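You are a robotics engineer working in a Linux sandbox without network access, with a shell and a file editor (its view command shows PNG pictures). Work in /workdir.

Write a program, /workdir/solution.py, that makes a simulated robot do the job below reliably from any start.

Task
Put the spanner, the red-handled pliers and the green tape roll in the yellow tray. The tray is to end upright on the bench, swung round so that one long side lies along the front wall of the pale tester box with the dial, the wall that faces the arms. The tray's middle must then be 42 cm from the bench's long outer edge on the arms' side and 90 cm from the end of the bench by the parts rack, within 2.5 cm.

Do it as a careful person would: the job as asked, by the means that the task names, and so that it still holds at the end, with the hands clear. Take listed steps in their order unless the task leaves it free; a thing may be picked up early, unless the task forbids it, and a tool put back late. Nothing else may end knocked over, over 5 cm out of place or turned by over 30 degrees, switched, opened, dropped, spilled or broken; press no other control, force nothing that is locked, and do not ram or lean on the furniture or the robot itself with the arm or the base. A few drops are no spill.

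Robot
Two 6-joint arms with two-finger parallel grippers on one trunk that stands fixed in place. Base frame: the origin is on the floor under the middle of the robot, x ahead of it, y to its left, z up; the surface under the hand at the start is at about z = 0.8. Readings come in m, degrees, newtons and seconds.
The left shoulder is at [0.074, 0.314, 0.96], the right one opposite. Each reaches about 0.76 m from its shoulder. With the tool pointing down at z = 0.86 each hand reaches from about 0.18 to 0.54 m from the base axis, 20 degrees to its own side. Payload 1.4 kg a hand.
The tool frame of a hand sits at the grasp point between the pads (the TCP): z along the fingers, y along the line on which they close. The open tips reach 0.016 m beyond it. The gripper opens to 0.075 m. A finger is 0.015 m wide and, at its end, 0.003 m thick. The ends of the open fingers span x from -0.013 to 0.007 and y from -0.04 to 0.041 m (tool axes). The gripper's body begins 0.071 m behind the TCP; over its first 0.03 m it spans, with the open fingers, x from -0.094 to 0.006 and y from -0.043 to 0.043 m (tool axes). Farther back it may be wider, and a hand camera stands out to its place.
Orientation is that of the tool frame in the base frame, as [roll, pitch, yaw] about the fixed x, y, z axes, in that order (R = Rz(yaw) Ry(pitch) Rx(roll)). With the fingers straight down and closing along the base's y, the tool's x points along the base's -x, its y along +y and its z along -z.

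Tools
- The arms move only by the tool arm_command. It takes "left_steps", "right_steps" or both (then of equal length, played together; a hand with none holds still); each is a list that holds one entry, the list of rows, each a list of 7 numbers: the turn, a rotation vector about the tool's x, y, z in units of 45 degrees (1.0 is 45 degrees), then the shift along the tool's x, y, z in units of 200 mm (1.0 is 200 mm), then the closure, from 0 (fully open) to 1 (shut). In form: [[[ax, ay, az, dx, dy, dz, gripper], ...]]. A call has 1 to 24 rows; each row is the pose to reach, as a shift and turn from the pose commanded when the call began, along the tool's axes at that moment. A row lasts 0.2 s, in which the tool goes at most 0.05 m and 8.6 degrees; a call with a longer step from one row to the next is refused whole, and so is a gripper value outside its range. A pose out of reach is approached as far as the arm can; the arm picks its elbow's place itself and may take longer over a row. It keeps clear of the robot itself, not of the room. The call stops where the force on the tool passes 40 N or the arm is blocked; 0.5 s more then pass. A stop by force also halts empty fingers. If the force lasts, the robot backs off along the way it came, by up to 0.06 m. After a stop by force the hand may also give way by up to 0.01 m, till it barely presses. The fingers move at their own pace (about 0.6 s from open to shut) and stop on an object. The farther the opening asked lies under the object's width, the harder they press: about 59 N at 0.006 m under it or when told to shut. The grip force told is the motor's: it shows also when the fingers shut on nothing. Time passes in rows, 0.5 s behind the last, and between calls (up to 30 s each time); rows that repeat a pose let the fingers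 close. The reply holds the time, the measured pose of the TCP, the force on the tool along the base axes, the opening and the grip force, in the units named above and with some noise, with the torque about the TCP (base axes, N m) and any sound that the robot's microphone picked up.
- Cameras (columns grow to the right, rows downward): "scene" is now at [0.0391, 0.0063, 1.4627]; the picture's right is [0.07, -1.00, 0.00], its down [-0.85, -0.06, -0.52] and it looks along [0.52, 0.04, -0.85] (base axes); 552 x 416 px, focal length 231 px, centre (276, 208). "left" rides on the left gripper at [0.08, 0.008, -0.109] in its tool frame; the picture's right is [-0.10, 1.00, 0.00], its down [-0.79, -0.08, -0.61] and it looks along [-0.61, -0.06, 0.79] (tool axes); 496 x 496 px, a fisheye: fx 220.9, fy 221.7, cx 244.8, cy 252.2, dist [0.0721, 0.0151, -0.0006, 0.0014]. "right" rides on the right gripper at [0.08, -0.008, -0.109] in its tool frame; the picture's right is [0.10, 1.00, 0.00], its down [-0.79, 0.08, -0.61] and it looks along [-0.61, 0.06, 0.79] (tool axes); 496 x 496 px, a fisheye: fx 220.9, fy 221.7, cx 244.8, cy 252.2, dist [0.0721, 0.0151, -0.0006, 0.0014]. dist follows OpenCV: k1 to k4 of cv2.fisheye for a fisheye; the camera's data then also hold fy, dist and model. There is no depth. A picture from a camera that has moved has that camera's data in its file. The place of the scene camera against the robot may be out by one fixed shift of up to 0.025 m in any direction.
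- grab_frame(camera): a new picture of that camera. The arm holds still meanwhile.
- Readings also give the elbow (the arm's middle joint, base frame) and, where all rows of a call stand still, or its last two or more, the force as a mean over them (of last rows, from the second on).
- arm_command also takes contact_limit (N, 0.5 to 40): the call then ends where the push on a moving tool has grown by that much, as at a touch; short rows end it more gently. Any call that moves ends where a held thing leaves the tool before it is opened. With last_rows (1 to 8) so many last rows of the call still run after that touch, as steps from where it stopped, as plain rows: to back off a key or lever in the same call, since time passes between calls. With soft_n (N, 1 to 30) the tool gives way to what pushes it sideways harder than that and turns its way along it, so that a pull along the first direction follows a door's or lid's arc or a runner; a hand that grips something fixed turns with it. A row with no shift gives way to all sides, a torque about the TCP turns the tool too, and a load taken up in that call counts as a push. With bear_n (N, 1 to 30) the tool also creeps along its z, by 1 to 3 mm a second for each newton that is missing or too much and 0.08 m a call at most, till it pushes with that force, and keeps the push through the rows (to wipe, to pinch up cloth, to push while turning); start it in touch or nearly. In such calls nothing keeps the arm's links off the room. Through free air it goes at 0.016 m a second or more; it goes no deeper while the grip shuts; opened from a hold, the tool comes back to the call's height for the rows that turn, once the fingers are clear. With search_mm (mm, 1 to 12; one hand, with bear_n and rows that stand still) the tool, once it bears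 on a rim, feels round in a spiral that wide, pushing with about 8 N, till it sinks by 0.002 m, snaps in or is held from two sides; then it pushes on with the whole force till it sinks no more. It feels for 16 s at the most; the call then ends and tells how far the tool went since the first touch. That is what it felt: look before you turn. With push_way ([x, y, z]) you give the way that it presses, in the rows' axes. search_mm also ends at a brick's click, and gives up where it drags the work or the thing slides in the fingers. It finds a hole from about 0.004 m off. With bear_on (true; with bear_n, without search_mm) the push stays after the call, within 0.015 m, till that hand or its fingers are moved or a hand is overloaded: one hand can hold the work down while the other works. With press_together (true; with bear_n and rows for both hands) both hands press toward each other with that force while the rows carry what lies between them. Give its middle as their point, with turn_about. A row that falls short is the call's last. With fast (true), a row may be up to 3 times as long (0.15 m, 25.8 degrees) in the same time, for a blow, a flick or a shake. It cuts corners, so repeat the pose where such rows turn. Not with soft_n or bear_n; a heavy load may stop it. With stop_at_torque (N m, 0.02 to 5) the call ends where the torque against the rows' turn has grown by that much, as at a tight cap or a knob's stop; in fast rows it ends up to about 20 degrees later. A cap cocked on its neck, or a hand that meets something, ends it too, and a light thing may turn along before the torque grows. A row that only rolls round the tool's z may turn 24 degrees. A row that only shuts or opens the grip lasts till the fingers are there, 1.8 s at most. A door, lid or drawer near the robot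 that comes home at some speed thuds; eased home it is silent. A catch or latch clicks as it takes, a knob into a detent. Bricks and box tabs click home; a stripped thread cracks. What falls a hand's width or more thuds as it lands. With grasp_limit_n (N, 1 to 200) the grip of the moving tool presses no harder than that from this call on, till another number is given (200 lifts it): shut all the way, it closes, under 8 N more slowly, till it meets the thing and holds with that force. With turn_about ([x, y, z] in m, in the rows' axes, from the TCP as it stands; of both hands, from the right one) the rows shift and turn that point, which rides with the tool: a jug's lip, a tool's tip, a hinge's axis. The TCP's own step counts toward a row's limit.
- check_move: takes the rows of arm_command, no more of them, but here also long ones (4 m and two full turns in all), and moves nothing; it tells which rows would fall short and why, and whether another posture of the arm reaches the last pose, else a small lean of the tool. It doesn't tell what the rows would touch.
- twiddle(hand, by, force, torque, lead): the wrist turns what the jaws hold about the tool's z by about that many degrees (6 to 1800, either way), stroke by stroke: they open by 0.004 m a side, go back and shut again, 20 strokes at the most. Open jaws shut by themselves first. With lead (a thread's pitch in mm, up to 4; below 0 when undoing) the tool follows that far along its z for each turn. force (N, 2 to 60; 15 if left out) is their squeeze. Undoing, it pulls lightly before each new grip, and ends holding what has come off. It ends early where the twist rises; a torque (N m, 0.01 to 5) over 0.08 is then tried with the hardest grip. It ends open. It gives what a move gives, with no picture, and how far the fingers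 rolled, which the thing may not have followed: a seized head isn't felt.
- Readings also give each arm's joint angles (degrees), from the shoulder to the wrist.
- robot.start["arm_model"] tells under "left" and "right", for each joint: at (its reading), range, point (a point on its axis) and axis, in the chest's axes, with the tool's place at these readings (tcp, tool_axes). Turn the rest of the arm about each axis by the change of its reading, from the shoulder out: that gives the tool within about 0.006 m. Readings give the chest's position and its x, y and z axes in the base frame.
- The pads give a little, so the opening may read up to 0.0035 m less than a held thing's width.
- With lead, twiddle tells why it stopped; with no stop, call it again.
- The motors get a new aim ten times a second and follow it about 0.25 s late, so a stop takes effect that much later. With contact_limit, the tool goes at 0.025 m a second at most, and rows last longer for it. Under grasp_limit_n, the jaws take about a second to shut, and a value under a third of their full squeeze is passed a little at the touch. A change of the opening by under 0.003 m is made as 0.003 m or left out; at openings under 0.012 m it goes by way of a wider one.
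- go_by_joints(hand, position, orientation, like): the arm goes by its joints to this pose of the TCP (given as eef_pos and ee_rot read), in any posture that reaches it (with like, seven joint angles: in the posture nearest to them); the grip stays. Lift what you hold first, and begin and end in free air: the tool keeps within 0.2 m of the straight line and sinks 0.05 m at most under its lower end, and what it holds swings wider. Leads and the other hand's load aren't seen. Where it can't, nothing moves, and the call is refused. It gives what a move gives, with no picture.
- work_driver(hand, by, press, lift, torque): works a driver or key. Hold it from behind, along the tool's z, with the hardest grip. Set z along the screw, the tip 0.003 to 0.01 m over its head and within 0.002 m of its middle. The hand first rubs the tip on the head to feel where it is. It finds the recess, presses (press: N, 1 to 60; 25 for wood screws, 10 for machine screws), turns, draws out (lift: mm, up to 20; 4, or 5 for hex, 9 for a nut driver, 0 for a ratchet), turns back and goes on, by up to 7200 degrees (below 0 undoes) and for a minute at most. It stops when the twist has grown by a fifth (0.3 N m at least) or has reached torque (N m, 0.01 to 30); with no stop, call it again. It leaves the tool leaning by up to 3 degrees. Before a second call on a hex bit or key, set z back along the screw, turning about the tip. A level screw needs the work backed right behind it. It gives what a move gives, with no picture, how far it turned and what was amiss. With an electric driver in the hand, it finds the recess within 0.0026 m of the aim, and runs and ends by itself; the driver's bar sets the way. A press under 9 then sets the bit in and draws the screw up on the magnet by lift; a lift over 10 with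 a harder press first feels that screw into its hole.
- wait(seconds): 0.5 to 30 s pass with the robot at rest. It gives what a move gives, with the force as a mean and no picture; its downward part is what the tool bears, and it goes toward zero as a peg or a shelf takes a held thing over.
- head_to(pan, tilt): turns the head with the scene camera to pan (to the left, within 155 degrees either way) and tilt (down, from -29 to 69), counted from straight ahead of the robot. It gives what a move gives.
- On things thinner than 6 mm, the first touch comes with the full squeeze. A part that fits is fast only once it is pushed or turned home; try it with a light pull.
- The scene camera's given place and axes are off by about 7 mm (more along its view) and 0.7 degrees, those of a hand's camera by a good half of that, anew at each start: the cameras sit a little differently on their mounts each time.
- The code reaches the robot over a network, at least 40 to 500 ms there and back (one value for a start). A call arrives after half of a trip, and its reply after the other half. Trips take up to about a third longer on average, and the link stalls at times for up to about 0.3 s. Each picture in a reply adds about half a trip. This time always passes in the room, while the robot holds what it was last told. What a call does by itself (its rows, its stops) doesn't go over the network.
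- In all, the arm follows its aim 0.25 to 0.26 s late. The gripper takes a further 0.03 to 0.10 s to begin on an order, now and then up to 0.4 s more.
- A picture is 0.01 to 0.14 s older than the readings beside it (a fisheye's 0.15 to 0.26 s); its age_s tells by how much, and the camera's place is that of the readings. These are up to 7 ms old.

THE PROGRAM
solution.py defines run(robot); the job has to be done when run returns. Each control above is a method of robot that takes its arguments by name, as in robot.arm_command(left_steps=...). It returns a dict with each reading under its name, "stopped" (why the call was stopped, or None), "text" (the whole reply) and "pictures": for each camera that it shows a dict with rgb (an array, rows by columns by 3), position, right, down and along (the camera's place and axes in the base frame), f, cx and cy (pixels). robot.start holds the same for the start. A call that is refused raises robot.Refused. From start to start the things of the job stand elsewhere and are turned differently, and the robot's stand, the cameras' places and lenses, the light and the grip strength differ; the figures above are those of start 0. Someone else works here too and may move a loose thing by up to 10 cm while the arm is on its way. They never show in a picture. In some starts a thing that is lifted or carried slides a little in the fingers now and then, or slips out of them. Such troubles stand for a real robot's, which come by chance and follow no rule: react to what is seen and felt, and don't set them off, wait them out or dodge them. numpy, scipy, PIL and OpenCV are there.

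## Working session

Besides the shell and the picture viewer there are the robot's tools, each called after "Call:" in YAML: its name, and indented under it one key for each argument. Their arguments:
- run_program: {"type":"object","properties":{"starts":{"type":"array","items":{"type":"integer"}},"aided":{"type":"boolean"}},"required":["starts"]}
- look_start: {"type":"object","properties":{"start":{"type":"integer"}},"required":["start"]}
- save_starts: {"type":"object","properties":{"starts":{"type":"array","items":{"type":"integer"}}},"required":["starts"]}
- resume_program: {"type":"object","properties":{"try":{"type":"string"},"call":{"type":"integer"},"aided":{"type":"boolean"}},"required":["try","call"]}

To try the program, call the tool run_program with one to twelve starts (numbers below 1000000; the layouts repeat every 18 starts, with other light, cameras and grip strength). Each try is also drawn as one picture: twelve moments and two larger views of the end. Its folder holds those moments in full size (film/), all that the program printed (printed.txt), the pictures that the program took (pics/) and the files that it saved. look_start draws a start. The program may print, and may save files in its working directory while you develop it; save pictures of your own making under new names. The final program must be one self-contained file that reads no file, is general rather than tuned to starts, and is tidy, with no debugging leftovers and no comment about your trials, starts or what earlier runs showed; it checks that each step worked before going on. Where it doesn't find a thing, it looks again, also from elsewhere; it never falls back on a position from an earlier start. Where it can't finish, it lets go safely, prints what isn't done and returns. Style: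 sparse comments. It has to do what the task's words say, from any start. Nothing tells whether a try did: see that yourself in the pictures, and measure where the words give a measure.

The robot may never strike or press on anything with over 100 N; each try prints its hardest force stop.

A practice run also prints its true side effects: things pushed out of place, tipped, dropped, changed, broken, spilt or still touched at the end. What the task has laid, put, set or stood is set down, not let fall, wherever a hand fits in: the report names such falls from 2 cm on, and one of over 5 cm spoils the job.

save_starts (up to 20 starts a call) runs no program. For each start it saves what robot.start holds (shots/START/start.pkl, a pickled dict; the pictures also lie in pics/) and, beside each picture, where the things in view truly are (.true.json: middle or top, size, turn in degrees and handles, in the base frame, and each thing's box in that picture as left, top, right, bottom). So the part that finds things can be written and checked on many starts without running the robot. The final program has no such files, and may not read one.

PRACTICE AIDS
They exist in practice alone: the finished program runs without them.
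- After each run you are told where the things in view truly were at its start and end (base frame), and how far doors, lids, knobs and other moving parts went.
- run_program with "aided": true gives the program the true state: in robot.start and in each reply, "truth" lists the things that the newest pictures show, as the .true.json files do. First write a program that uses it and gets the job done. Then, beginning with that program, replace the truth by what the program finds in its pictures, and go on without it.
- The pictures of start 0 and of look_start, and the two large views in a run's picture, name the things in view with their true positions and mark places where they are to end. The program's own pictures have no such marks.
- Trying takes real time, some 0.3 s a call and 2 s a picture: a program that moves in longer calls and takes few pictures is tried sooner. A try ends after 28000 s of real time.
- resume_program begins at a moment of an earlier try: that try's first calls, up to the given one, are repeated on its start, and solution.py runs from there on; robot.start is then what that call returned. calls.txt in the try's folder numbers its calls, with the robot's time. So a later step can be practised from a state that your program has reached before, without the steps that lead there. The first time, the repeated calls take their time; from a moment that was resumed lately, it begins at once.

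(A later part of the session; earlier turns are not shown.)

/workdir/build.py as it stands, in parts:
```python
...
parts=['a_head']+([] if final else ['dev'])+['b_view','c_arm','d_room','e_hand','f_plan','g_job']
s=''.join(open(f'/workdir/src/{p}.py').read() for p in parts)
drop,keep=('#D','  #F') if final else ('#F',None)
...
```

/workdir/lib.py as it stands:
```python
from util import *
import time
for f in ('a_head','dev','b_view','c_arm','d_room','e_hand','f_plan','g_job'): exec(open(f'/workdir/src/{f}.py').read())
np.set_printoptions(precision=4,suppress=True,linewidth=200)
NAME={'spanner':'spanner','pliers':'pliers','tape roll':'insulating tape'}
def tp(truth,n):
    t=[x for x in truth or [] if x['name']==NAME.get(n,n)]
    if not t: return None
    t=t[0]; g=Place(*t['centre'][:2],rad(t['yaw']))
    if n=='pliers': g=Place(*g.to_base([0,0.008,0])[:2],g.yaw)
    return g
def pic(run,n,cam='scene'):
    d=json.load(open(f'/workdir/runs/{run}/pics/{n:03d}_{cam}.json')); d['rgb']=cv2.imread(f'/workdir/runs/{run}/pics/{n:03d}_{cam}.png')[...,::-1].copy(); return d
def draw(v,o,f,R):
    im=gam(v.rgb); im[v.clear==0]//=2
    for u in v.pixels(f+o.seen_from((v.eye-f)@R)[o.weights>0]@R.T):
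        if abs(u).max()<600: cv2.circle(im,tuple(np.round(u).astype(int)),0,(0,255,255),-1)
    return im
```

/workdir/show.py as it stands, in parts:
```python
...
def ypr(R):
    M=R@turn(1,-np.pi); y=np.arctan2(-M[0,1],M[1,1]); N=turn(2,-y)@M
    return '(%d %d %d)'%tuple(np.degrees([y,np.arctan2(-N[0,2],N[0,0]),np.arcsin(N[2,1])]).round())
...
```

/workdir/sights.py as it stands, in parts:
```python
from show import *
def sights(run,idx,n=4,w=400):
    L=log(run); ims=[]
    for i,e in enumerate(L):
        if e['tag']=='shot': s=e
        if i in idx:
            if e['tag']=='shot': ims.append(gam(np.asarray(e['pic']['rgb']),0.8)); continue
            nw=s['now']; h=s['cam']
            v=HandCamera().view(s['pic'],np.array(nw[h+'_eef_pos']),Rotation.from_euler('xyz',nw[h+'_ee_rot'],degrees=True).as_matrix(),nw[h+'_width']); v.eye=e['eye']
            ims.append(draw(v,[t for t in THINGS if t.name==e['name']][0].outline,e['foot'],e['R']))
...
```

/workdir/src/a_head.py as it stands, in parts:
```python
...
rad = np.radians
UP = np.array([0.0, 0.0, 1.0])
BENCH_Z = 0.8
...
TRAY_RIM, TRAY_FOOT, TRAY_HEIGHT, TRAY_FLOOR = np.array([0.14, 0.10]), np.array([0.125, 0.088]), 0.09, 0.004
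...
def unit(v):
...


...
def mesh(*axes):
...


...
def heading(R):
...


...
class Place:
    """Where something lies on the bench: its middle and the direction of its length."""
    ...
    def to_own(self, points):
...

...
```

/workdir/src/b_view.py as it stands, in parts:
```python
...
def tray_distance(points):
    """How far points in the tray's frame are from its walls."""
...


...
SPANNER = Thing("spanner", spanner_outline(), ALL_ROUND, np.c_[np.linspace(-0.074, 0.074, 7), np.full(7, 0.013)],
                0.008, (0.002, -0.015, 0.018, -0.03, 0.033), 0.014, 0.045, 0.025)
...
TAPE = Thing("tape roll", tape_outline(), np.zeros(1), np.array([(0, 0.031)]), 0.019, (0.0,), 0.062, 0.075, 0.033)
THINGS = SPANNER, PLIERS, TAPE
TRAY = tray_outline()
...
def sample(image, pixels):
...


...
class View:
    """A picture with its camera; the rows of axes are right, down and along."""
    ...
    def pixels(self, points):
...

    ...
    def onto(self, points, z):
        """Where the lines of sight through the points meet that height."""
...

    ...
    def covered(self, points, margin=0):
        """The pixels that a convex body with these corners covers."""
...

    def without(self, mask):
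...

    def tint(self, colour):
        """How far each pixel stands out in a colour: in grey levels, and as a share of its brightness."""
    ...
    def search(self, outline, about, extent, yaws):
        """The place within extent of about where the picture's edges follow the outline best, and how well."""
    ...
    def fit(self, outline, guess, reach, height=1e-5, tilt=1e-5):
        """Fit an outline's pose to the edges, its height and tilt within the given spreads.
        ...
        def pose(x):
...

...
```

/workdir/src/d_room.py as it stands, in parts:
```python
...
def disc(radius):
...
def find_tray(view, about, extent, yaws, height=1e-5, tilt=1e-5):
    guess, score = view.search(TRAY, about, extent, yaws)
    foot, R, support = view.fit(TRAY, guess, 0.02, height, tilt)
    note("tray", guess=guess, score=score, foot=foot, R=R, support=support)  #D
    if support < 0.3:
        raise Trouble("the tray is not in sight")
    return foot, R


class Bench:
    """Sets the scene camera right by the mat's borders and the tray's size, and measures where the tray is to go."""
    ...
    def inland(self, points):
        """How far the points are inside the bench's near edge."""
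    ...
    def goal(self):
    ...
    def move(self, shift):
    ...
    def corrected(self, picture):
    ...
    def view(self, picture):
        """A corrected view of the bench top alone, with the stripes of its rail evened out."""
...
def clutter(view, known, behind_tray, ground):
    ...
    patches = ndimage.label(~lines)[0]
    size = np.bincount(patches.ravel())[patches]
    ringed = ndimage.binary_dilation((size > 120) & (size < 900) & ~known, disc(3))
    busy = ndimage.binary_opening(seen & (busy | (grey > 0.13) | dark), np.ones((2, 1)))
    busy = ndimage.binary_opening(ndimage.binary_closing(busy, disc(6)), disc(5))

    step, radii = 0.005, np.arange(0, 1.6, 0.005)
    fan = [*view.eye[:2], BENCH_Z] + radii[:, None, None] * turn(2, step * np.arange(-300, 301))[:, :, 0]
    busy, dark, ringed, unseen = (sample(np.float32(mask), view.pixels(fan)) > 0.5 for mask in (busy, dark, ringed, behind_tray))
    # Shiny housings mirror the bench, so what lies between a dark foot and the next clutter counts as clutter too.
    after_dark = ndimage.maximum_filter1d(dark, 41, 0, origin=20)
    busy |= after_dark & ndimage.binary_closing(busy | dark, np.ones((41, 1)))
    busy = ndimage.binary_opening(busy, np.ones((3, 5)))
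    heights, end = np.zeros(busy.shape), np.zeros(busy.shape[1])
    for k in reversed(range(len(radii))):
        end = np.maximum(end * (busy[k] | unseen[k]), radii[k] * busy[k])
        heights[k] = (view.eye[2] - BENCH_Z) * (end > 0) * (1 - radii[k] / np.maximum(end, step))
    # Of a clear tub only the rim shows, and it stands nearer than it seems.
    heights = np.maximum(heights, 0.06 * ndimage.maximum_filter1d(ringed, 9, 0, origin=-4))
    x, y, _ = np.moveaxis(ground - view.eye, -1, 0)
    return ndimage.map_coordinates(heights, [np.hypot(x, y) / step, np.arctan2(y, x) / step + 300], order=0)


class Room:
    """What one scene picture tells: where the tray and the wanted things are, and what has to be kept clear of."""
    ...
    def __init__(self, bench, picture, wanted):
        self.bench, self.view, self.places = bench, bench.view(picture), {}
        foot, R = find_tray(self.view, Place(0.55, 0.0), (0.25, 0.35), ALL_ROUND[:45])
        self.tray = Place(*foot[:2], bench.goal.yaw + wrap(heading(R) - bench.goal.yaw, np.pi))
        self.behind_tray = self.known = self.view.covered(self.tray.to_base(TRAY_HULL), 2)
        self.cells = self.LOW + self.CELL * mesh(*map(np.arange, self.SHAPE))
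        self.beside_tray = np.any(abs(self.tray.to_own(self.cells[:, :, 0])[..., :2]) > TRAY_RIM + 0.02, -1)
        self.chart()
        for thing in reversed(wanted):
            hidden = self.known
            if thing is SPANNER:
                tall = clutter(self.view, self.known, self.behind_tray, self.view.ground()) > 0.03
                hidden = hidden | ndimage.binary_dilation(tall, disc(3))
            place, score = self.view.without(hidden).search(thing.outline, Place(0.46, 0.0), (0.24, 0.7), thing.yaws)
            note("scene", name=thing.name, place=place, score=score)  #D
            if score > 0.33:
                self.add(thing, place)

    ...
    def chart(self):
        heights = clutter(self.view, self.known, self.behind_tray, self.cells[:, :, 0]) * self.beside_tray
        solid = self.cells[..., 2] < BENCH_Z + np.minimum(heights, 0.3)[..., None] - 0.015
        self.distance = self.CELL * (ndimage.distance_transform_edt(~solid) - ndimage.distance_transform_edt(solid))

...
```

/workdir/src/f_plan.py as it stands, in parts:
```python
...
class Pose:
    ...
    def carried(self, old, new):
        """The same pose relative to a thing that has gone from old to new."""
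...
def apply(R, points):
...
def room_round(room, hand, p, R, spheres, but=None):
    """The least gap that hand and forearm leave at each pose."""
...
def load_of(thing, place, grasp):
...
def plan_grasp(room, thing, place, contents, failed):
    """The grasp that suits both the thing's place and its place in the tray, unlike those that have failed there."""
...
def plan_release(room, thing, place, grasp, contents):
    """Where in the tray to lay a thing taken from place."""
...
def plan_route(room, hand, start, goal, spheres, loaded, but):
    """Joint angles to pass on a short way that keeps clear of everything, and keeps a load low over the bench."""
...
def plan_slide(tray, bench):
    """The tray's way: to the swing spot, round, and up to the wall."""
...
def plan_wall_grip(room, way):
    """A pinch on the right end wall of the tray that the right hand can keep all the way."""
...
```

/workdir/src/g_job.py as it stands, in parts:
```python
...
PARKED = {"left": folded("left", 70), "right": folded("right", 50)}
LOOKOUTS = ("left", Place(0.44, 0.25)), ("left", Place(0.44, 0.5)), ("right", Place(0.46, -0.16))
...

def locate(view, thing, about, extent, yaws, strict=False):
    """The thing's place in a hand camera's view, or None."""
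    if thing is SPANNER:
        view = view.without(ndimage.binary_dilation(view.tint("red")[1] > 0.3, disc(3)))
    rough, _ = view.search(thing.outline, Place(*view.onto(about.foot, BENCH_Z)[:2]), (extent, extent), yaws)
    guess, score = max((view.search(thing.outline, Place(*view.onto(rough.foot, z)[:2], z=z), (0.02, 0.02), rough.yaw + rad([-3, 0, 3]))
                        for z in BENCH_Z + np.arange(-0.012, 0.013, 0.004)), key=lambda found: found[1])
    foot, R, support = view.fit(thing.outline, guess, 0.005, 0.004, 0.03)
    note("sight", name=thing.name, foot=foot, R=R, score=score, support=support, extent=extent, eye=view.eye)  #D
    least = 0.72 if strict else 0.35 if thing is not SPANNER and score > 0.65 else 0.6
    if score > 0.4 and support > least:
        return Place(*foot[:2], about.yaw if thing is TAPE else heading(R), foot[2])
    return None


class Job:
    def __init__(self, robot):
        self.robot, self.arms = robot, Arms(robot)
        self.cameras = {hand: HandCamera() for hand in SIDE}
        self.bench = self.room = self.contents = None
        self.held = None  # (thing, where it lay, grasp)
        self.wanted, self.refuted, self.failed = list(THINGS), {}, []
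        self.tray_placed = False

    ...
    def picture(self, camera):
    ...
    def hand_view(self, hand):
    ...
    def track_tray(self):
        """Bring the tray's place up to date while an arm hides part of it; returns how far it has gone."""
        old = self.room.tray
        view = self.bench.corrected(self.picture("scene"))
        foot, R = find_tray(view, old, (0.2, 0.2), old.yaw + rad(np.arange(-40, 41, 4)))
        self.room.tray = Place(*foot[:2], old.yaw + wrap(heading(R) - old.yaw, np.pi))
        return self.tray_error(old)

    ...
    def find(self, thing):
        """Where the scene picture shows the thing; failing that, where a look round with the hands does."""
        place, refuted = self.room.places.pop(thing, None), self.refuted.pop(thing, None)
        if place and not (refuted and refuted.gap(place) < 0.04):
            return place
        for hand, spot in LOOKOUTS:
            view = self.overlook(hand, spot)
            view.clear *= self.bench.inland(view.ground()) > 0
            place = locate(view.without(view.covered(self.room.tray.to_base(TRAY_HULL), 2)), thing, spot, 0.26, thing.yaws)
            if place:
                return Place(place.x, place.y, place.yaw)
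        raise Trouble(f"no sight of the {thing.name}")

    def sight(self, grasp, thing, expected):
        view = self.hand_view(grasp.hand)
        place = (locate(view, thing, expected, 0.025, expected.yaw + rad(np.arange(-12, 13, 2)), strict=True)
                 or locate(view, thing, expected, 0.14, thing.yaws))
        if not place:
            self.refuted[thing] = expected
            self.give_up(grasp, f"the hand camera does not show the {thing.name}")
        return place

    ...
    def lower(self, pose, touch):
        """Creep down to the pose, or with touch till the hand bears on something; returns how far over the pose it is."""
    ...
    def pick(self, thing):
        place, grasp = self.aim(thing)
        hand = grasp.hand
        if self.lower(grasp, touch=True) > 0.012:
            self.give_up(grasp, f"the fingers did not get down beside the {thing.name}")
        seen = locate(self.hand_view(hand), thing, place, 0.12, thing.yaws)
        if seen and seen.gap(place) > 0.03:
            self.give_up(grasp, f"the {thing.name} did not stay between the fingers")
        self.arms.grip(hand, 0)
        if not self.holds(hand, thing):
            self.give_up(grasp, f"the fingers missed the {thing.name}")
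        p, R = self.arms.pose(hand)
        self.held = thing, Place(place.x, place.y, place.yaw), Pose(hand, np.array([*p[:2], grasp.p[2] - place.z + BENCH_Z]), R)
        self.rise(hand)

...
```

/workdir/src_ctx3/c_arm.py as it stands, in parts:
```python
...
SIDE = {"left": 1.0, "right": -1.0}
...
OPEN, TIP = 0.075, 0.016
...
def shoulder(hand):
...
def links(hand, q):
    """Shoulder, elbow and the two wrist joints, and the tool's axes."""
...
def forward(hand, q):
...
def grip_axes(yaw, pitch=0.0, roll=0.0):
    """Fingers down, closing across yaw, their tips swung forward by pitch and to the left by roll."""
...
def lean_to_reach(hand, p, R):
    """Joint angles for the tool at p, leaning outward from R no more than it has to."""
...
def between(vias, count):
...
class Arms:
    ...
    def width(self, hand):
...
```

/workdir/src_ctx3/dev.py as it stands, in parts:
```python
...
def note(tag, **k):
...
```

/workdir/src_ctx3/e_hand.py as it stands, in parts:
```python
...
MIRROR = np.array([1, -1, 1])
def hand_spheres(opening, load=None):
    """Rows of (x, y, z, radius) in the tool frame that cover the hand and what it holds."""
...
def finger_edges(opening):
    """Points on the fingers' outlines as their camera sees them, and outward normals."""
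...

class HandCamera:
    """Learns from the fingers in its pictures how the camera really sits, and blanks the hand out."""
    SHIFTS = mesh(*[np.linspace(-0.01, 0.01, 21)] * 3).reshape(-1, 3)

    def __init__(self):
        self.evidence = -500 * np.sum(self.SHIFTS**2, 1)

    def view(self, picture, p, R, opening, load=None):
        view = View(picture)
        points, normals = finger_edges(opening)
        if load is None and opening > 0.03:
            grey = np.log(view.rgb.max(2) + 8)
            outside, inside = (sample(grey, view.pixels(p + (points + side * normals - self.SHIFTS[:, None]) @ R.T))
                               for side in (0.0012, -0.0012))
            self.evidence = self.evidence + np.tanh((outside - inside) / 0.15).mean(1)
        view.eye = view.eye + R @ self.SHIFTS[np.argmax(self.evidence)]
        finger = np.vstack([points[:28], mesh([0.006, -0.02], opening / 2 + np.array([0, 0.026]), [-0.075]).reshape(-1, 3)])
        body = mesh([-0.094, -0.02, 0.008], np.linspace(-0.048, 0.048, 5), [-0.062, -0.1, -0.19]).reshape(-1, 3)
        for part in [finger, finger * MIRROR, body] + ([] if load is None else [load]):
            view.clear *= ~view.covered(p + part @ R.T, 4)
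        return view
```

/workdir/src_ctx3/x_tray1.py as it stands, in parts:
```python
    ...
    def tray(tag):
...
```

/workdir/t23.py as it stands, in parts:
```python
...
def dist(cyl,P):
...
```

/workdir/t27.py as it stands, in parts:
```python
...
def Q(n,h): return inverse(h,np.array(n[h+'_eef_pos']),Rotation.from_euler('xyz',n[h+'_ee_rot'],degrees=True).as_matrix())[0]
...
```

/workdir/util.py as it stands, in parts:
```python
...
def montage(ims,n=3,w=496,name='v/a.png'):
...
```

View /workdir/v/a.png

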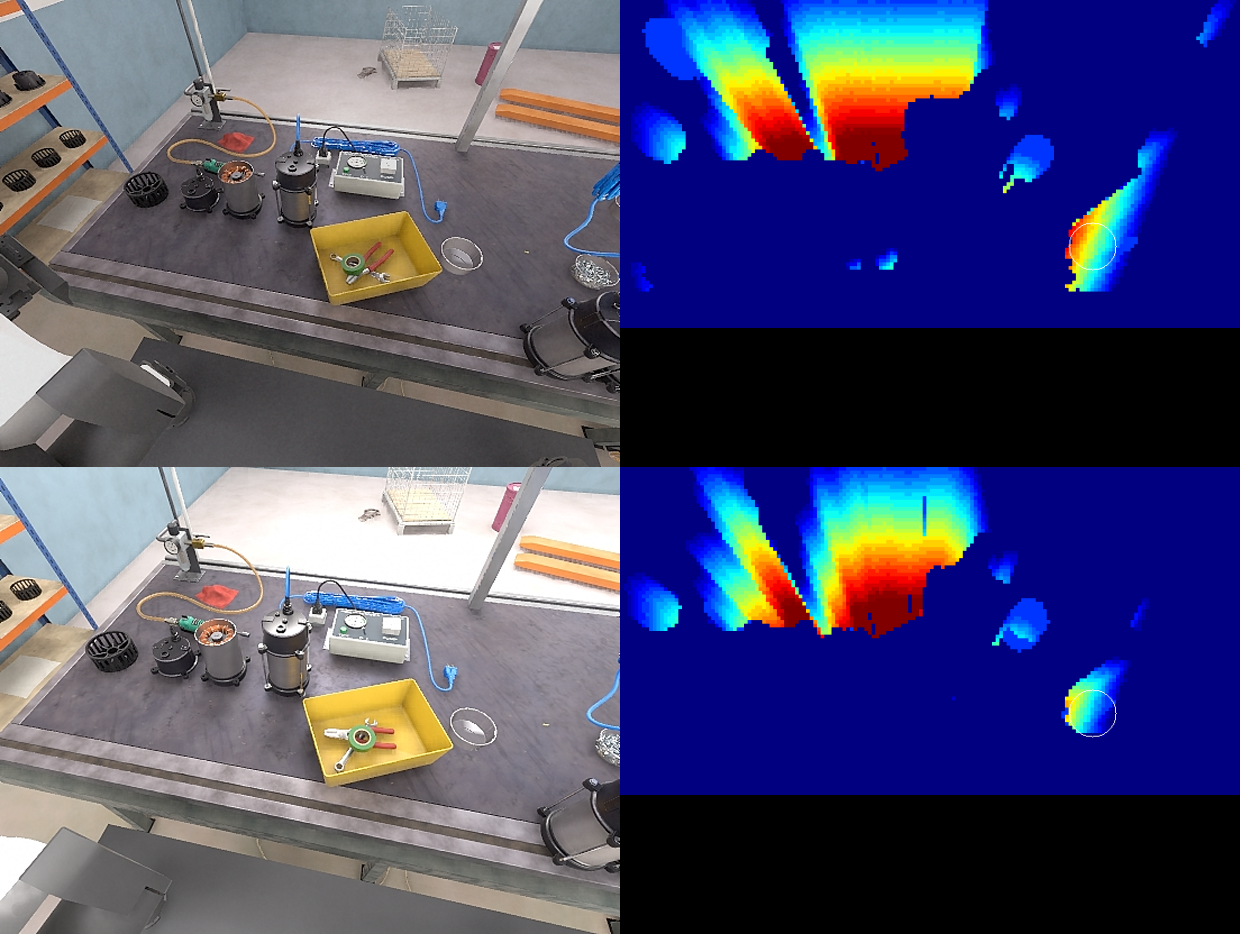

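```bash
cd /workdir; python3 show.py 017_start28 165 225 | cut -c1-150 | grep -v "shot"; echo; python3 show.py 017_start30 20 70 | cut -c1-150 | grep -v "shot\|^[0-9]* tray"; python3 show.py 017_start30 70 400 q | grep -i "spanner\|GRASP\|contents"
```

```text
166 tray [0.535 0.088 0.820] -62 s0.49 q0.94
167 contents seen=0.8 area=[29.120 30.240 11.760]
168 287s r n24 [0.219 -0.329 1.074] (-9 23 1) w0.0746 F[0, 2, -3]   
169 289s r n9 [0.169 -0.425 1.073] (-49 23 1) w0.0746 F[1, 2, -1]   
171 tray [0.520 0.067 0.800] 115 s0.97 q1.00
172 292s r n3 [0.168 -0.425 1.073] (-49 23 1) w0.0596 F[0, 0, 0]   
173 WALLGRIP right [0.549 -0.068 0.866] (25 50 9) c0.0
174 297s r n24 [0.451 -0.125 1.016] (22 41 6) w0.0596 F[-6, -3, -2]   
175 299s r n6 [0.548 -0.072 0.949] (24 50 9) w0.0596 F[-8, -4, -1]   
176 300s r n2 [0.554 -0.066 0.939] (25 51 10) w0.0596 F[1, 0, 2]   
178 tray [0.520 0.067 0.800] -65 s0.96 q0.98
179 304s r n14 [0.549 -0.068 0.894] (25 50 10) w0.0596 F[1, 1, 4] B  
180 306s r n6 [0.549 -0.067 0.877] (25 50 10) w0.0596 F[4, 1, 1] B  
181 307s r n3 [0.548 -0.068 0.867] (24 50 9) w0.0596 F[3, 1, 2]   
182 308s r n3 [0.549 -0.066 0.867] (26 51 8) w0.0028 F[-2, 0, 2]   
184 tray [0.535 0.063 0.800] -70 s0.90 q0.92
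185 310s r n5 [0.548 -0.066 0.868] (29 51 8) w0.0028 F[4, 5, 3]   
187 tray [0.526 0.062 0.800] -66 s0.91 q0.92
188 slide step=[0.518 0.057 -1.142 0.800] tray=[0.526 0.062 -1.158 0.800]
189 316s r n21 [0.491 -0.078 0.869] (6 51 7) w0.0028 F[5, 2, 0]   
191 tray [0.521 0.044 0.800] -87 s0.88 q0.85
192 slide step=[0.518 0.057 -1.564 0.800] tray=[0.521 0.044 -1.511 0.800]
193 318s r n5 [0.479 -0.067 0.869] (2 52 7) w0.0028 F[4, 0, -1]   
195 tray [0.521 0.051 0.800] -91 s0.84 q0.80
196 slide step=[0.518 0.057 -1.579 0.800] tray=[0.521 0.051 -1.596 0.800]
197 321s r n12 [0.541 -0.061 0.868] (2 51 7) w0.0028 F[-7, -2, 2]   
199 tray [0.580 0.088 0.800] -91 s0.76 q0.75
200 slide step=[0.590 0.053 -1.589 0.800] tray=[0.580 0.088 -1.589 0.800]
201 trouble text=the tray does not follow the hand
202 323s r n3 [0.539 -0.058 0.866] (2 50 8) w0.0328 F[-4, -2, 0]   
203 324s r n6 [0.538 -0.061 0.921] (2 48 7) w0.0328 F[0, 0, -1]   
204 326s r n3 [0.539 -0.059 0.940] (2 48 7) w0.0328 F[0, 0, -2]   
205 331s r n24 [0.208 -0.352 1.076] (-19 23 1) w0.0328 F[1, 1, 0]   
206 333s r n7 [0.162 -0.423 1.076] (-49 23 1) w0.0328 F[0, 1, -1]   
208 tray [0.579 0.062 0.800] 89 s0.95 q1.00
209 336s r n3 [0.162 -0.423 1.076] (-50 23 1) w0.0596 F[0, 0, -2]   
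210 WALLGRIP right [0.548 -0.072 0.866] (-1 50 9) c0.0
211 342s r n24 [0.424 -0.127 1.023] (10 38 2) w0.0596 F[-2, -1, -2]   
212 344s r n7 [0.547 -0.077 0.946] (-1 50 9) w0.0596 F[0, 2, 1]   
213 345s r n2 [0.552 -0.072 0.938] (-1 51 10) w0.0596 F[-6, -3, 0]   
215 tray [0.579 0.062 0.800] -90 s0.86 q0.90
216 349s r n14 [0.546 -0.071 0.894] (-1 50 9) w0.0596 F[1, 0, 3] B  
217 350s r n6 [0.548 -0.071 0.877] (-1 50 10) w0.0596 F[-1, 0, 2] B  
218 352s r n3 [0.548 -0.073 0.866] (-1 50 10) w0.0596 F[0, 0, 2]   
219 353s r n3 [0.549 -0.070 0.868] (1 51 9) w0.0028 F[-1, 0, 2]   
221 tray [0.588 0.055 0.800] -94 s0.83 q0.80
222 355s r n4 [0.550 -0.071 0.868] (3 51 8) w0.0028 F[3, 4, 4]   
224 tray [0.582 0.053 0.800] -91 s0.88 q0.81

22 scene tape roll [0.414 -0.258] 0 s0.92
23 scene pliers [0.430 0.258] -4 s0.82
24 scene spanner [0.346 0.336] 4 s0.50
25 GRASP left [0.345 0.336 0.817] (4 8 0) c0.3
26 shift now_cost=0.1 best_cost=0.1 then=0.0 best=[0.476 -0.039 -1.059 0.800]
27 54s l n3 [0.119 0.449 1.069] (70 22 0) w0.0450 F[-1, -1, -2]   
28 58s l n17 [0.343 0.340 0.929] (4 8 0) w0.0450 F[-3, 2, -1]   
30 sight#5 spanner [0.328 0.328 0.790] 0 s0.51 q0.80 e0.03
31 63s l n14 [0.331 0.329 0.890] (1 8 0) w0.0450 F[2, 0, -1] B  
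32 67s l n14 [0.329 0.328 0.861] (0 9 0) w0.0450 F[0, 1, 2] B  
33 69s l n7 [0.327 0.327 0.844] (0 8 0) w0.0450 F[0, 0, 2] B  
34 70s l n4 [0.327 0.328 0.832] (0 8 0) w0.0450 F[0, 1, 2]   
36 sight#6 spanner [0.345 0.328 0.783] 0 s0.56 q0.69 e0.03
37 sight#6 spanner [0.305 0.263 0.800] 89 s0.44 q0.34 e0.14
38 trouble text=the hand camera does not show the spanner
39 76s l n8 [0.325 0.328 0.932] (0 7 0) w0.0450 F[1, 0, -2]   
40 80s l n15 [0.116 0.452 1.076] (70 23 0) w0.0450 F[2, -1, -1]   
43 scene tape roll [0.414 -0.258] 0 s0.93
44 scene pliers [0.430 0.258] -4 s0.82
45 scene spanner [0.346 0.336] 4 s0.51
46 96s l n24 [0.256 0.142 1.097] (-38 22 0) w0.0450 F[-2, 0, -2]   
47 99s l n11 [0.439 -0.001 1.007] (-38 22 0) w0.0450 F[-3, 1, 0]   
50 contents seen=1.0 area=[0.000 0.000 0.000]
51 104s l n12 [0.404 0.254 0.995] (-8 2 0) w0.0450 F[-8, 0, -4]   
53 sight#9 spanner [0.326 0.339 0.803] -1 s0.52 q0.77 e0.26
54 GRASP left [0.321 0.340 0.816] (-1 32 0) c4.8
55 shift now_cost=0.1 best_cost=0.1 then=0.0 best=[0.476 -0.039 -1.059 0.800]
56 112s l n3 [0.405 0.254 0.995] (-8 2 0) w0.0450 F[-3, 0, -2]   
57 114s l n7 [0.322 0.340 0.928] (0 32 0) w0.0450 F[4, -1, 1]   
59 sight#10 spanner [0.336 0.328 0.782] 1 s0.66 q0.83 e0.03
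60 119s l n14 [0.331 0.328 0.887] (1 33 0) w0.0450 F[-1, 1, 2] B  
61 122s l n14 [0.330 0.328 0.843] (1 32 0) w0.0450 F[1, 1, 2] B  
62 124s l n4 [0.332 0.328 0.832] (1 32 0) w0.0450 F[-1, -2, 2] B  
63 125s l n3 [0.331 0.327 0.823] (1 32 0) w0.0450 F[0, 0, 2]   
65 sight#11 spanner [0.350 0.328 0.781] 1 s0.53 q0.66 e0.03
66 sight#11 spanner [0.309 0.247 0.787] -92 s0.44 q0.36 e0.14
67 trouble text=the hand camera does not show the spanner
68 131s l n9 [0.328 0.327 0.933] (1 31 0) w0.0450 F[0, -1, -4]   
69 135s l n14 [0.115 0.450 1.076] (71 23 0) w0.0450 F[3, 0, -2]   
74 scene spanner [0.346 0.336] 4 s0.52
75 GRASP left [0.425 0.258 0.817] (-4 16 0) c0.6
112 contents seen=0.99 area=[17.040 26.520 0.000]
118 scene spanner [0.346 0.336] 4 s0.49
119 GRASP right [0.413 -0.256 0.816] (-75 0 0) c0.8
156 contents seen=0.93 area=[16.400 26.440 16.200]
161 scene spanner [0.346 0.336] 4 s0.51
166 contents seen=0.99 area=[16.800 26.840 17.440]
169 sight#28 spanner [0.325 0.339 0.802] -1 s0.55 q0.77 e0.26
170 GRASP left [0.327 0.339 0.818] (-1 -10 0) c5.9
175 sight#29 spanner [0.326 0.328 0.796] 0 s0.47 q0.80 e0.03
180 sight#30 spanner [0.332 0.328 0.798] 0 s0.54 q0.83 e0.03
183 sight#31 spanner [0.331 0.329 0.799] 0 s0.52 q0.83 e0.03
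187 sight#32 spanner [0.263 0.254 0.807] -87 s0.50 q0.32 e0.12
209 contents seen=0.99 area=[42.640 21.120 12.880]
```

```bash
cd /workdir; cat > t28.py <<'EOF'
from sights import *
L=log('017_start30'); ims=[]
for i in (30,36,65,187):
    e=L[i]; s=[x for x in L[:i] if x['tag']=='shot'][-1]; nw=s['now']; h=s['cam']
    v=HandCamera().view(s['pic'],np.array(nw[h+'_eef_pos']),Rotation.from_euler('xyz',nw[h+'_ee_rot'],degrees=True).as_matrix(),nw[h+'_width']); v.eye=e['eye']
    ims.append(draw(v,SPANNER.outline,e['foot'],e['R']))
L=log('017_start28'); S=[e for e in L if e['tag']=='shot']; b=Bench(S[0]['pic']); b.move([e for e in L if e['tag']=='align'][0]['shift'][:2])
for i in (195,199):
    e=L[i]; v=b.corrected(L[i-1]['pic']); ims.append(draw(v,TRAY,e['foot'],e['R'])[90:290,260:460])
montage(ims,3,440)
EOF
python3 t28.py
```

```text
(no output)
```

View /workdir/v/a.png

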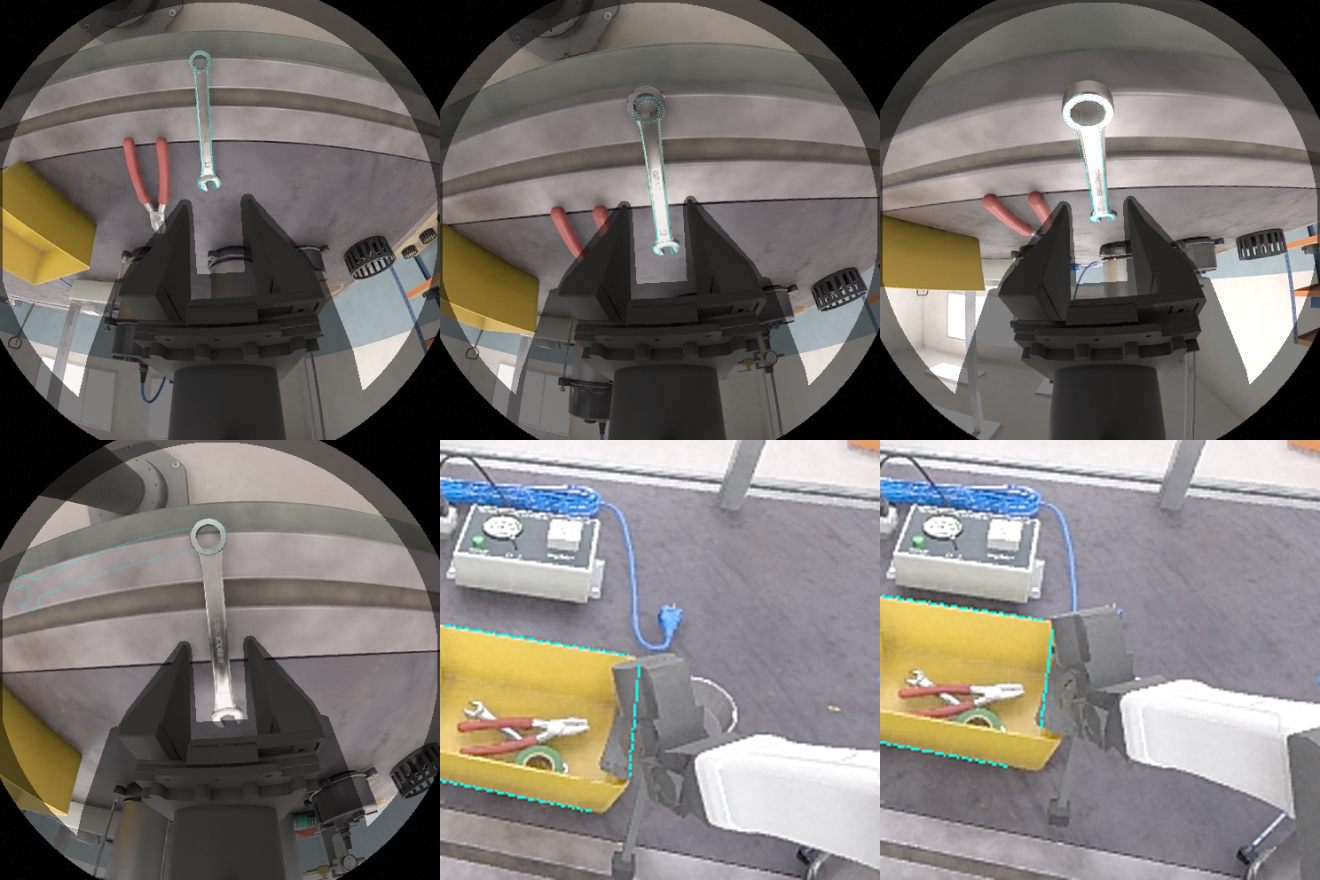

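```bash
cd /workdir; cat > t29.py <<'EOF'
from show import *
import glob,os
rows={}
for d in sorted(glob.glob('runs/01[2-7]_*')):
    L=log(os.path.basename(d)); last=None; g=None
    for i,e in enumerate(L):
        if e['tag']=='grasp': g=e
        if e['tag']=='sight':
            if e['extent']==0.12 and g is not None:
                n=[x for x in L[:i] if x['tag']=='move'][-1]['now']; h=g['grasp']['hand']
                th=[t for t in THINGS if t.name==e['name']][0]; R=Rotation.from_euler('xyz',n[h+'_ee_rot'],degrees=True).as_matrix()
                tips=mesh([0.005,-0.013],np.array([-0.5,0.5])*th.width,[TIP]).reshape(-1,3)
                rows.setdefault(e['name'],[]).append((1e3*(n[h+'_eef_pos'][2]+(tips@R.T)[:,2].min()-0.8),1e3*(last['foot'][2]-0.8)))
            else: last=e
for k,v in rows.items():
    v=np.array(v); print(k,'touch',np.sort(v[:,0]).round().astype(int).tolist()); print('   sight',v[np.argsort(v[:,0]),1].round().astype(int).tolist(),'corr %.2f'%np.corrcoef(v.T)[0,1])
EOF
python3 t29.py
```

```text
spanner touch [-2, -1, -1, -1, -1, -1, 0, 0, 1, 1, 1, 2, 2]
   sight [-10, -4, -6, -2, 0, -1, 5, 1, -4, -1, 3, 3, 0] corr 0.58
pliers touch [-4, -4, -1, -1, 0, 0, 1, 1, 2, 2, 3, 3, 4, 12, 12]
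   sight [-3, -9, -4, -1, 1, -6, 1, -1, 2, -1, 4, 4, 4, 7, 4] corr 0.76
tape roll touch [-3, -1, -1, -1, -1, 0, 0, 0, 0, 0, 0, 0, 1, 1, 3, 5]
   sight [2, -3, 1, 0, 1, 2, 1, 0, 2, 2, 2, 1, 0, 2, 4, 7] corr 0.71
```

```bash
cd /workdir; cat > ed.py <<'EOF'
def sub(f,a,b,n=1):
    f='/workdir/src/'+f+'.py'; s=open(f).read(); assert s.count(a)==n,(f,a,s.count(a)); open(f,'w').write(s.replace(a,b))
EOF
python3 - <<'EOF'
from ed import sub
sub('e_hand','''class HandCamera:
    """Learns from the fingers in its pictures how the camera really sits, and blanks the hand out."""''','''def without_hand(view, p, R, opening):
    finger = np.vstack([finger_edges(opening)[0][:28], mesh([0.006, -0.02], opening / 2 + np.array([0, 0.026]), [-0.075]).reshape(-1, 3)])
    body = mesh([-0.094, -0.02, 0.008], np.linspace(-0.048, 0.048, 5), [-0.062, -0.1, -0.19]).reshape(-1, 3)
    return view.without(np.any([view.covered(p + part @ R.T, 4) for part in (finger, finger * MIRROR, body)], 0))


class HandCamera:
    """Learns from the fingers in its pictures how the camera really sits."""''')
s=open('/workdir/src/e_hand.py').read()
i=s.index('    def view(self, picture, p, R, opening, load=None):')
s=s[:i]+'''    def view(self, picture, p, R, opening):
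        view = View(picture)
        if opening > 0.03:
            points, normals = finger_edges(opening)
            grey = np.log(view.rgb.max(2) + 8)
            outside, inside = (sample(grey, view.pixels(p + (points + side * normals - self.SHIFTS[:, None]) @ R.T))
                               for side in (0.0012, -0.0012))
            self.evidence = self.evidence + np.tanh((outside - inside) / 0.15).mean(1)
        view.eye = view.eye + R @ self.SHIFTS[np.argmax(self.evidence)]
        return without_hand(view, p, R, opening)


'''
open('/workdir/src/e_hand.py','w').write(s)

s=open('/workdir/src/g_job.py').read()
i,j=s.index('def locate('),s.index('class Job:')
s=s[:i]+'''def match(view, thing, about, extent, yaws):
    """The best fit of the thing's outline in a hand camera's view: its place, its score and the share borne out."""
    rough, _ = view.search(thing.outline, Place(*view.onto(about.foot, BENCH_Z)[:2]), (extent, extent), yaws)
    guess, score = max((view.search(thing.outline, Place(*view.onto(rough.foot, z)[:2], z=z), (0.02, 0.02), rough.yaw + rad([-3, 0, 3]))
                        for z in BENCH_Z + np.arange(-0.008, 0.009, 0.004)), key=lambda found: found[1])
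    foot, R, support = view.fit(thing.outline, guess, 0.005, 0.004, 0.03)
    note("sight", name=thing.name, foot=foot, R=R, score=score, support=support, extent=extent, eye=view.eye)  #D
    return Place(*foot[:2], about.yaw if thing is TAPE else heading(R), foot[2]), score, support


def locate(view, thing, about, extent):
    """The thing's place in a hand camera's view, or None; it is sought first just where it is expected."""
    if thing is SPANNER:
        view = view.without(ndimage.binary_dilation(view.tint("red")[1] > 0.3, disc(3)))
    found = [match(view, thing, about, 0.025, about.yaw + rad(np.arange(-12, 13, 2)))]
    if found[0][2] < 0.75:
        found.append(match(view, thing, about, extent, thing.yaws))
    place, score, support = max(found, key=lambda each: each[1] + each[2])
    least = 0.35 if thing is not SPANNER and score > 0.65 else 0.6
    return place if score > 0.4 and support > least else None


'''+s[j:]
open('/workdir/src/g_job.py','w').write(s)
sub('g_job','thing, spot, 0.26, thing.yaws)','thing, spot, 0.26)')
sub('g_job','''        view = self.hand_view(grasp.hand)
        place = (locate(view, thing, expected, 0.025, expected.yaw + rad(np.arange(-12, 13, 2)), strict=True)
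                 or locate(view, thing, expected, 0.14, thing.yaws))
''','''        place = locate(self.hand_view(grasp.hand), thing, expected, 0.14)
''')
sub('g_job','thing, place, 0.12, thing.yaws)','thing, place, 0.12)')
sub('g_job','if self.lower(grasp, touch=True) > 0.012:','if self.lower(grasp, touch=True) + place.z - BENCH_Z > 0.01:')
sub('g_job','''        view = self.bench.corrected(self.picture("scene"))
''','''        view = self.bench.corrected(self.picture("scene"))
        for hand in SIDE:
            view = without_hand(view, *self.arms.pose(hand), self.arms.width(hand))
''')
sub('d_room','''    busy, dark, ringed, unseen = (sample(np.float32(mask), view.pixels(fan)) > 0.5 for mask in (busy, dark, ringed, behind_tray))
''','''    at = view.pixels(fan)
    busy, dark, ringed, unseen = (sample(np.float32(mask), at) > 0.5 for mask in (busy, dark, ringed, behind_tray))
''')
sub('d_room','''    # Of a clear tub only the rim shows, and it stands nearer than it seems.
''','''    # What runs out of the picture may be of any height.
    outside = np.any(abs(at - view.centre) > view.centre - 12, -1)
    heights = np.where(np.logical_and.accumulate((busy | outside)[::-1])[::-1], 0.4, np.minimum(heights, 0.3))
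    # Of a clear tub only the rim shows, and it stands nearer than it seems.
''')
sub('d_room','''        self.beside_tray = np.any(abs(self.tray.to_own(self.cells[:, :, 0])[..., :2]) > TRAY_RIM + 0.02, -1)
''','''        ground = self.cells[:, :, 0]
        self.beside_tray = np.any(abs(self.tray.to_own(ground)[..., :2]) > TRAY_RIM + 0.02, -1) & (bench.inland(ground) > -0.02)
''')
sub('d_room','np.minimum(heights, 0.3)[..., None] - 0.015','heights[..., None] - 0.015')
EOF
python3 t27.py; cat > t30.py <<'EOF'
from t27 import *
import glob,os
# tray tracking with and without the hand blanked, against the hand's own motion / old result
from multiprocessing import Pool
def f(run):
    L=log(run); S=[e for e in L if e['tag']=='shot']; al=[i for i,e in enumerate(L) if e['tag']=='align'][0]
    b=Bench(S[0]['pic']); b.move(L[al]['shift'][:2]); sup=[]; out=[]; old=None
    for i,e in enumerate(L):
        if e['tag']=='tray' and L[i-1]['tag']=='shot' and L[i-1]['cam']=='scene':
            if i>al and old is not None and max(abs(Q(L[i-1]['now'],h)-PARKED[h]).max() for h in SIDE)>0.3:
                s=L[i-1]; v=b.corrected(s['pic']); n=s['now']
                for h in SIDE: v=without_hand(v,np.array(n[h+'_eef_pos']),Rotation.from_euler('xyz',n[h+'_ee_rot'],degrees=True).as_matrix(),n[h+'_width'])
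                g,sc=v.search(TRAY,old,(0.2,0.2),old.yaw+rad(np.arange(-40,41,4))); fo,R,q=v.fit(TRAY,g,0.02); sup.append((e['support'],q))
                d=np.linalg.norm(fo-e['foot'])
                if d>0.002: out.append('%d:%.0fmm'%(i,1e3*d))
            old=Place(*e['foot'][:2],heading(e['R']))
    print(run,'minq old %.2f new %.2f'%tuple(np.min(sup,0)),*out,flush=True)
cv2.setNumThreads(1)
Pool(2).map(f,[os.path.basename(d) for d in sorted(glob.glob('runs/01[567]_*'))])
EOF
OMP_NUM_THREADS=1 python3 t30.py
```

```text
017_start32 out true gap 0.074 at [ 0.187 -0.407  1.068] sphere [-0.003  0.032  0.012  0.005] map gap -0.031 p [ 0.158 -0.421  1.077]
017_start32 back true gap 0.076 at [ 0.182 -0.417  1.066] sphere [-0.003   0.0185  0.012   0.005 ] map gap -0.027 p [ 0.163 -0.423  1.075]
017_start27 out true gap 0.070 at [ 0.192 -0.413  1.073] sphere [-0.003  0.032  0.012  0.005] map gap 0.017 p [ 0.163 -0.428  1.083]
017_start27 back true gap 0.076 at [ 0.182 -0.417  1.066] sphere [-0.003   0.0185  0.012   0.005 ] map gap 0.017 p [ 0.163 -0.423  1.075]
015_start25 minq old 0.47 new 0.36
015_start21 minq old 0.65 new 0.55
015_start39 minq old 0.67 new 0.59
015_start23 minq old 0.67 new 0.60
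017_start26 minq old 0.73 new 0.65
017_start27 minq old 0.58 new 0.58
015_start41 minq old 0.45 new 0.45
017_start28 minq old 0.70 new 0.65 199:26mm
016_start41 minq old 0.53 new 0.46
017_start30 minq old 0.67 new 0.62
017_start31 minq old 0.64 new 0.58
017_start83 minq old 0.61 new 0.51 179:23mm
017_start32 minq old 0.70 new 0.65
```

View /workdir/v/a.png

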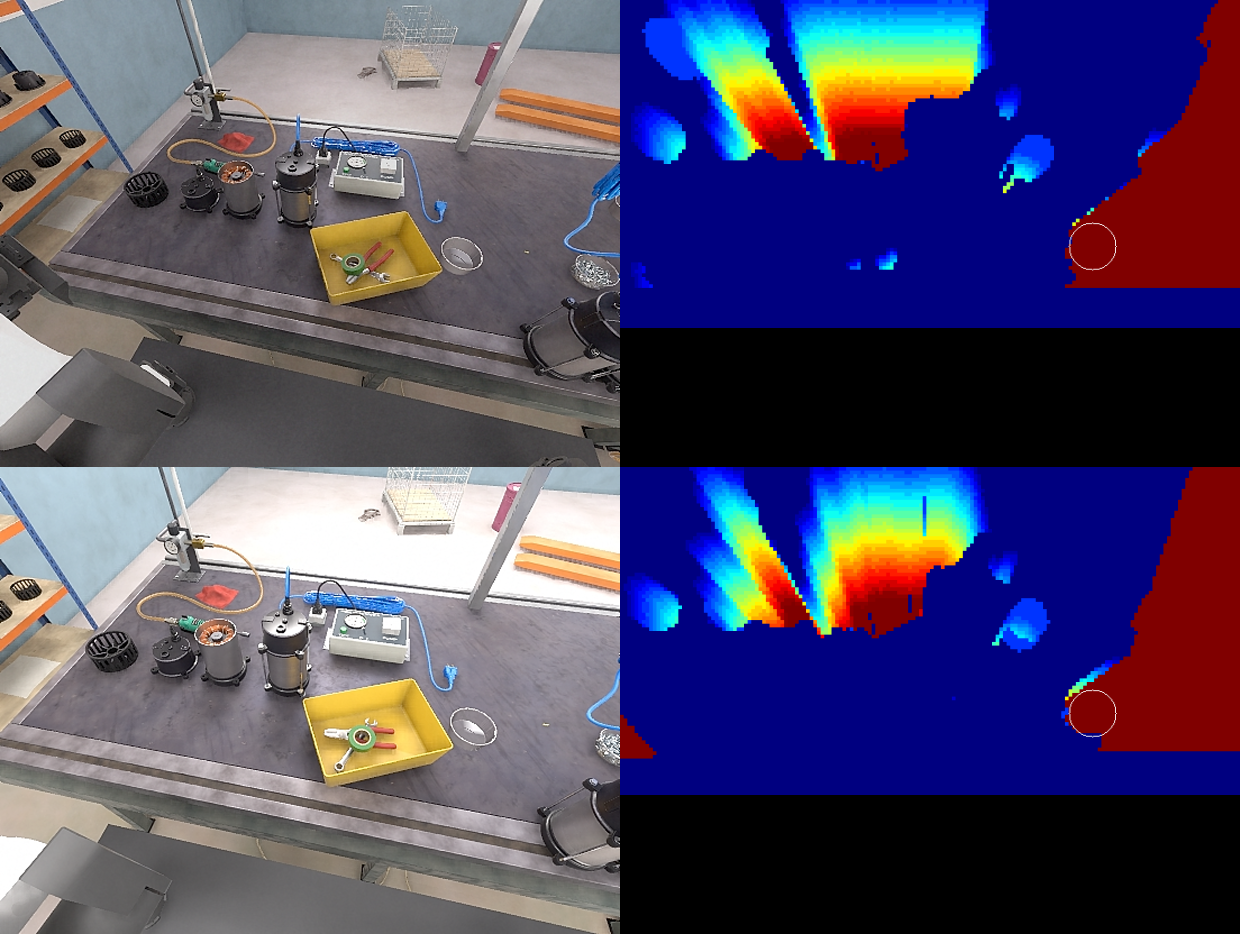

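```bash
cd /workdir; sed -i 's/    if support < 0.3:/    if support < 0.2:/' src/d_room.py; cat > t31.py <<'EOF'
from t23 import *
from t27 import rebuild
import glob,os
def obst(run,b):
    o=np.round((b.goal.foot[:2]-[0.697,0.01])/0.05)*0.05
    cyl=[(0.67,0.25,0.068,0.29),(0.67,0.43,0.062,0.16),(0.67,0.57,0.06,0.1),(0.59,-0.22,0.052,0.043),(0.375,-0.397,0.07,0.29),(0.373,-0.528,0.07,0.29),(0.45,-0.40,0.03,0.29),(0.525,-0.40,0.03,0.26)]
    return np.array([(x+o[0],y+o[1],r,h) for x,y,r,h in cyl])
def f(run):
    L=log(run); i=[i for i,e in enumerate(L) if e['tag']=='align'][0]+1
    S=[e for e in L if e['tag']=='shot']; b=Bench(S[0]['pic']); b.move(L[i-1]['shift'][:2]); r=Room(b,L[i]['pic'],list(THINGS)); cyl=obst(run,b); out=[]
    def route(name,h,q0,q1,sp,ld=False,but=None):
        ro=plan_route(r,h,q0,q1,sp,ld,but); q=between([q0,*ro],61); p,R=forward(h,q); P=p[:,None]+apply(R,sp[:,:3]); arm=between(np.eye(4)[1:],9)@links(h,q)[0]
        g=min((dist(cyl,P)-sp[:,3]).min(),(dist(cyl,arm)-0.04).min()); gt=(tray_distance(r.tray.to_own(P))-sp[:,3]).min()
        if g<0.035 or gt<0.02: out.append('%s %.0f/%.0f'%(name,g*1e3,gt*1e3))
    def over(h,spot):
        o=unit((spot.foot-shoulder(h))*[1,1,0]); q=np.array([lean_to_reach(h,spot.foot-0.04*o+z*UP,grip_axes(np.arctan2(o[1],o[0]))) for z in (0.2,0.25,0.3)])
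        return q[np.argmax(np.minimum(room_round(r,h,*forward(h,q),hand_spheres(OPEN)),0.03))]
    for h,spot in LOOKOUTS: route('look'+h[0],h,PARKED[h],over(h,spot),hand_spheres(OPEN))
    for h in SIDE: route('over'+h[0],h,over(h,r.tray),PARKED[h],hand_spheres(OPEN))
    for t in THINGS:
        pl=r.places[t]; g=plan_grasp(r,t,pl,C,[]); rel=plan_release(r,t,pl,g,C); h=g.hand; n=t.name[:4]
        if g.cost>4: out.append('%s c%.0f %s'%(n,g.cost,ypr(g.R)))
        route(n+'>',h,PARKED[h],lean_to_reach(h,g.p+0.11*UP,g.R),hand_spheres(t.opening),False,t)
        route(n+'>>',h,lean_to_reach(h,g.p+0.125*UP,g.R),lean_to_reach(h,rel.p+0.13*UP,rel.R),hand_spheres(t.width,load_of(t,pl,g)),True,t); del r.places[t]
    way=plan_slide(r.tray,b); w=plan_wall_grip(r,way); out.append('wall c%.0f %s'%(w.cost,ypr(w.R)))
    route('wall>','right',PARKED['right'],lean_to_reach('right',w.p+0.08*UP,w.R),hand_spheres(0.06)); e=w.carried(r.tray,b.goal); r.tray=b.goal
    route('wall<','right',lean_to_reach('right',e.p+0.075*UP,e.R),PARKED['right'],hand_spheres(0.033))
    print(run,'; '.join(out),flush=True)
cv2.setNumThreads(1)
Pool(2).map(f,[os.path.basename(d) for p in (sys.argv[1:] or ['01[3457]']) for d in sorted(glob.glob('runs/%s_*'%p))],1)
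EOF
time OMP_NUM_THREADS=1 python3 t31.py
```

```text
013_start13 plie> 25/78; tape> -3/77; tape>> 13/47; wall c0 (25 35 9)
013_start1 tape> 19/33; wall c0 (24 50 9)
013_start16 lookr 18/199; plie c19 (-4 32 -14); plie>> -2/22; wall c0 (25 40 9); wall> 26/45; wall< 30/37
013_start14 tape> -4/80; tape>> 26/42; wall c1 (24 30 9)
013_start17 plie c6 (0 32 -7); plie>> 26/29; tape> 21/44; wall c0 (25 35 9)
013_start8 tape> 12/127; tape>> 18/51; wall c0 (25 50 9)
014_start10 lookr 27/123; tape> 8/124; tape>> 20/39; wall c0 (25 50 9)
014_start12 tape> 9/55; wall c0 (25 35 9)
014_start20 tape> 7/57; wall c0 (25 45 9)
014_start33 plie>> 32/52; tape> 1/85; tape>> 15/38; wall c0 (25 50 9)
014_start35 plie c5 (0 32 -7); plie>> 26/31; tape> 21/44; wall c0 (24 35 9)
014_start6 tape> 17/66; wall c1 (25 35 9)
014_start9 wall c0 (25 35 9)
015_start21 tape c4 (-75 40 0); tape> 15/130; tape>> 8/42; wall c0 (25 50 9)
015_start23 tape> -3/67; tape>> 34/39; wall c0 (25 50 9)
015_start25 lookr 15/100; overr 30/111; span> 33/189; tape> 1/98; tape>> 24/45; wall c0 (24 40 9); wall> 26/45; wall< 29/37
015_start39 tape> 5/126; tape>> 2/47; wall c0 (25 50 9)
015_start41 plie c41 (0 0 0); plie> 60/19; tape> 27/70; wall c0 (25 50 9)
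017_start26 tape> 16/125; tape>> 23/51; wall c0 (24 50 9)
017_start27 wall c0 (26 35 9)
017_start28 lookr 27/123; tape> 10/123; tape>> 22/39; wall c0 (24 50 9)
017_start30 tape> 9/55; wall c0 (24 35 9)
017_start31 plie> 25/78; tape> 1/70; tape>> 16/41; wall c0 (25 35 9)
017_start32 tape> 18/49; tape>> 31/39; wall c6 (25 30 9)
017_start83 lookr 15/102; span>> 29/58; tape> -13/75; tape>> 18/39; wall c0 (25 40 9); wall> 31/45; wall< 35/37
real	4m18.392s
user	8m16.790s
sys	0m3.030s
```

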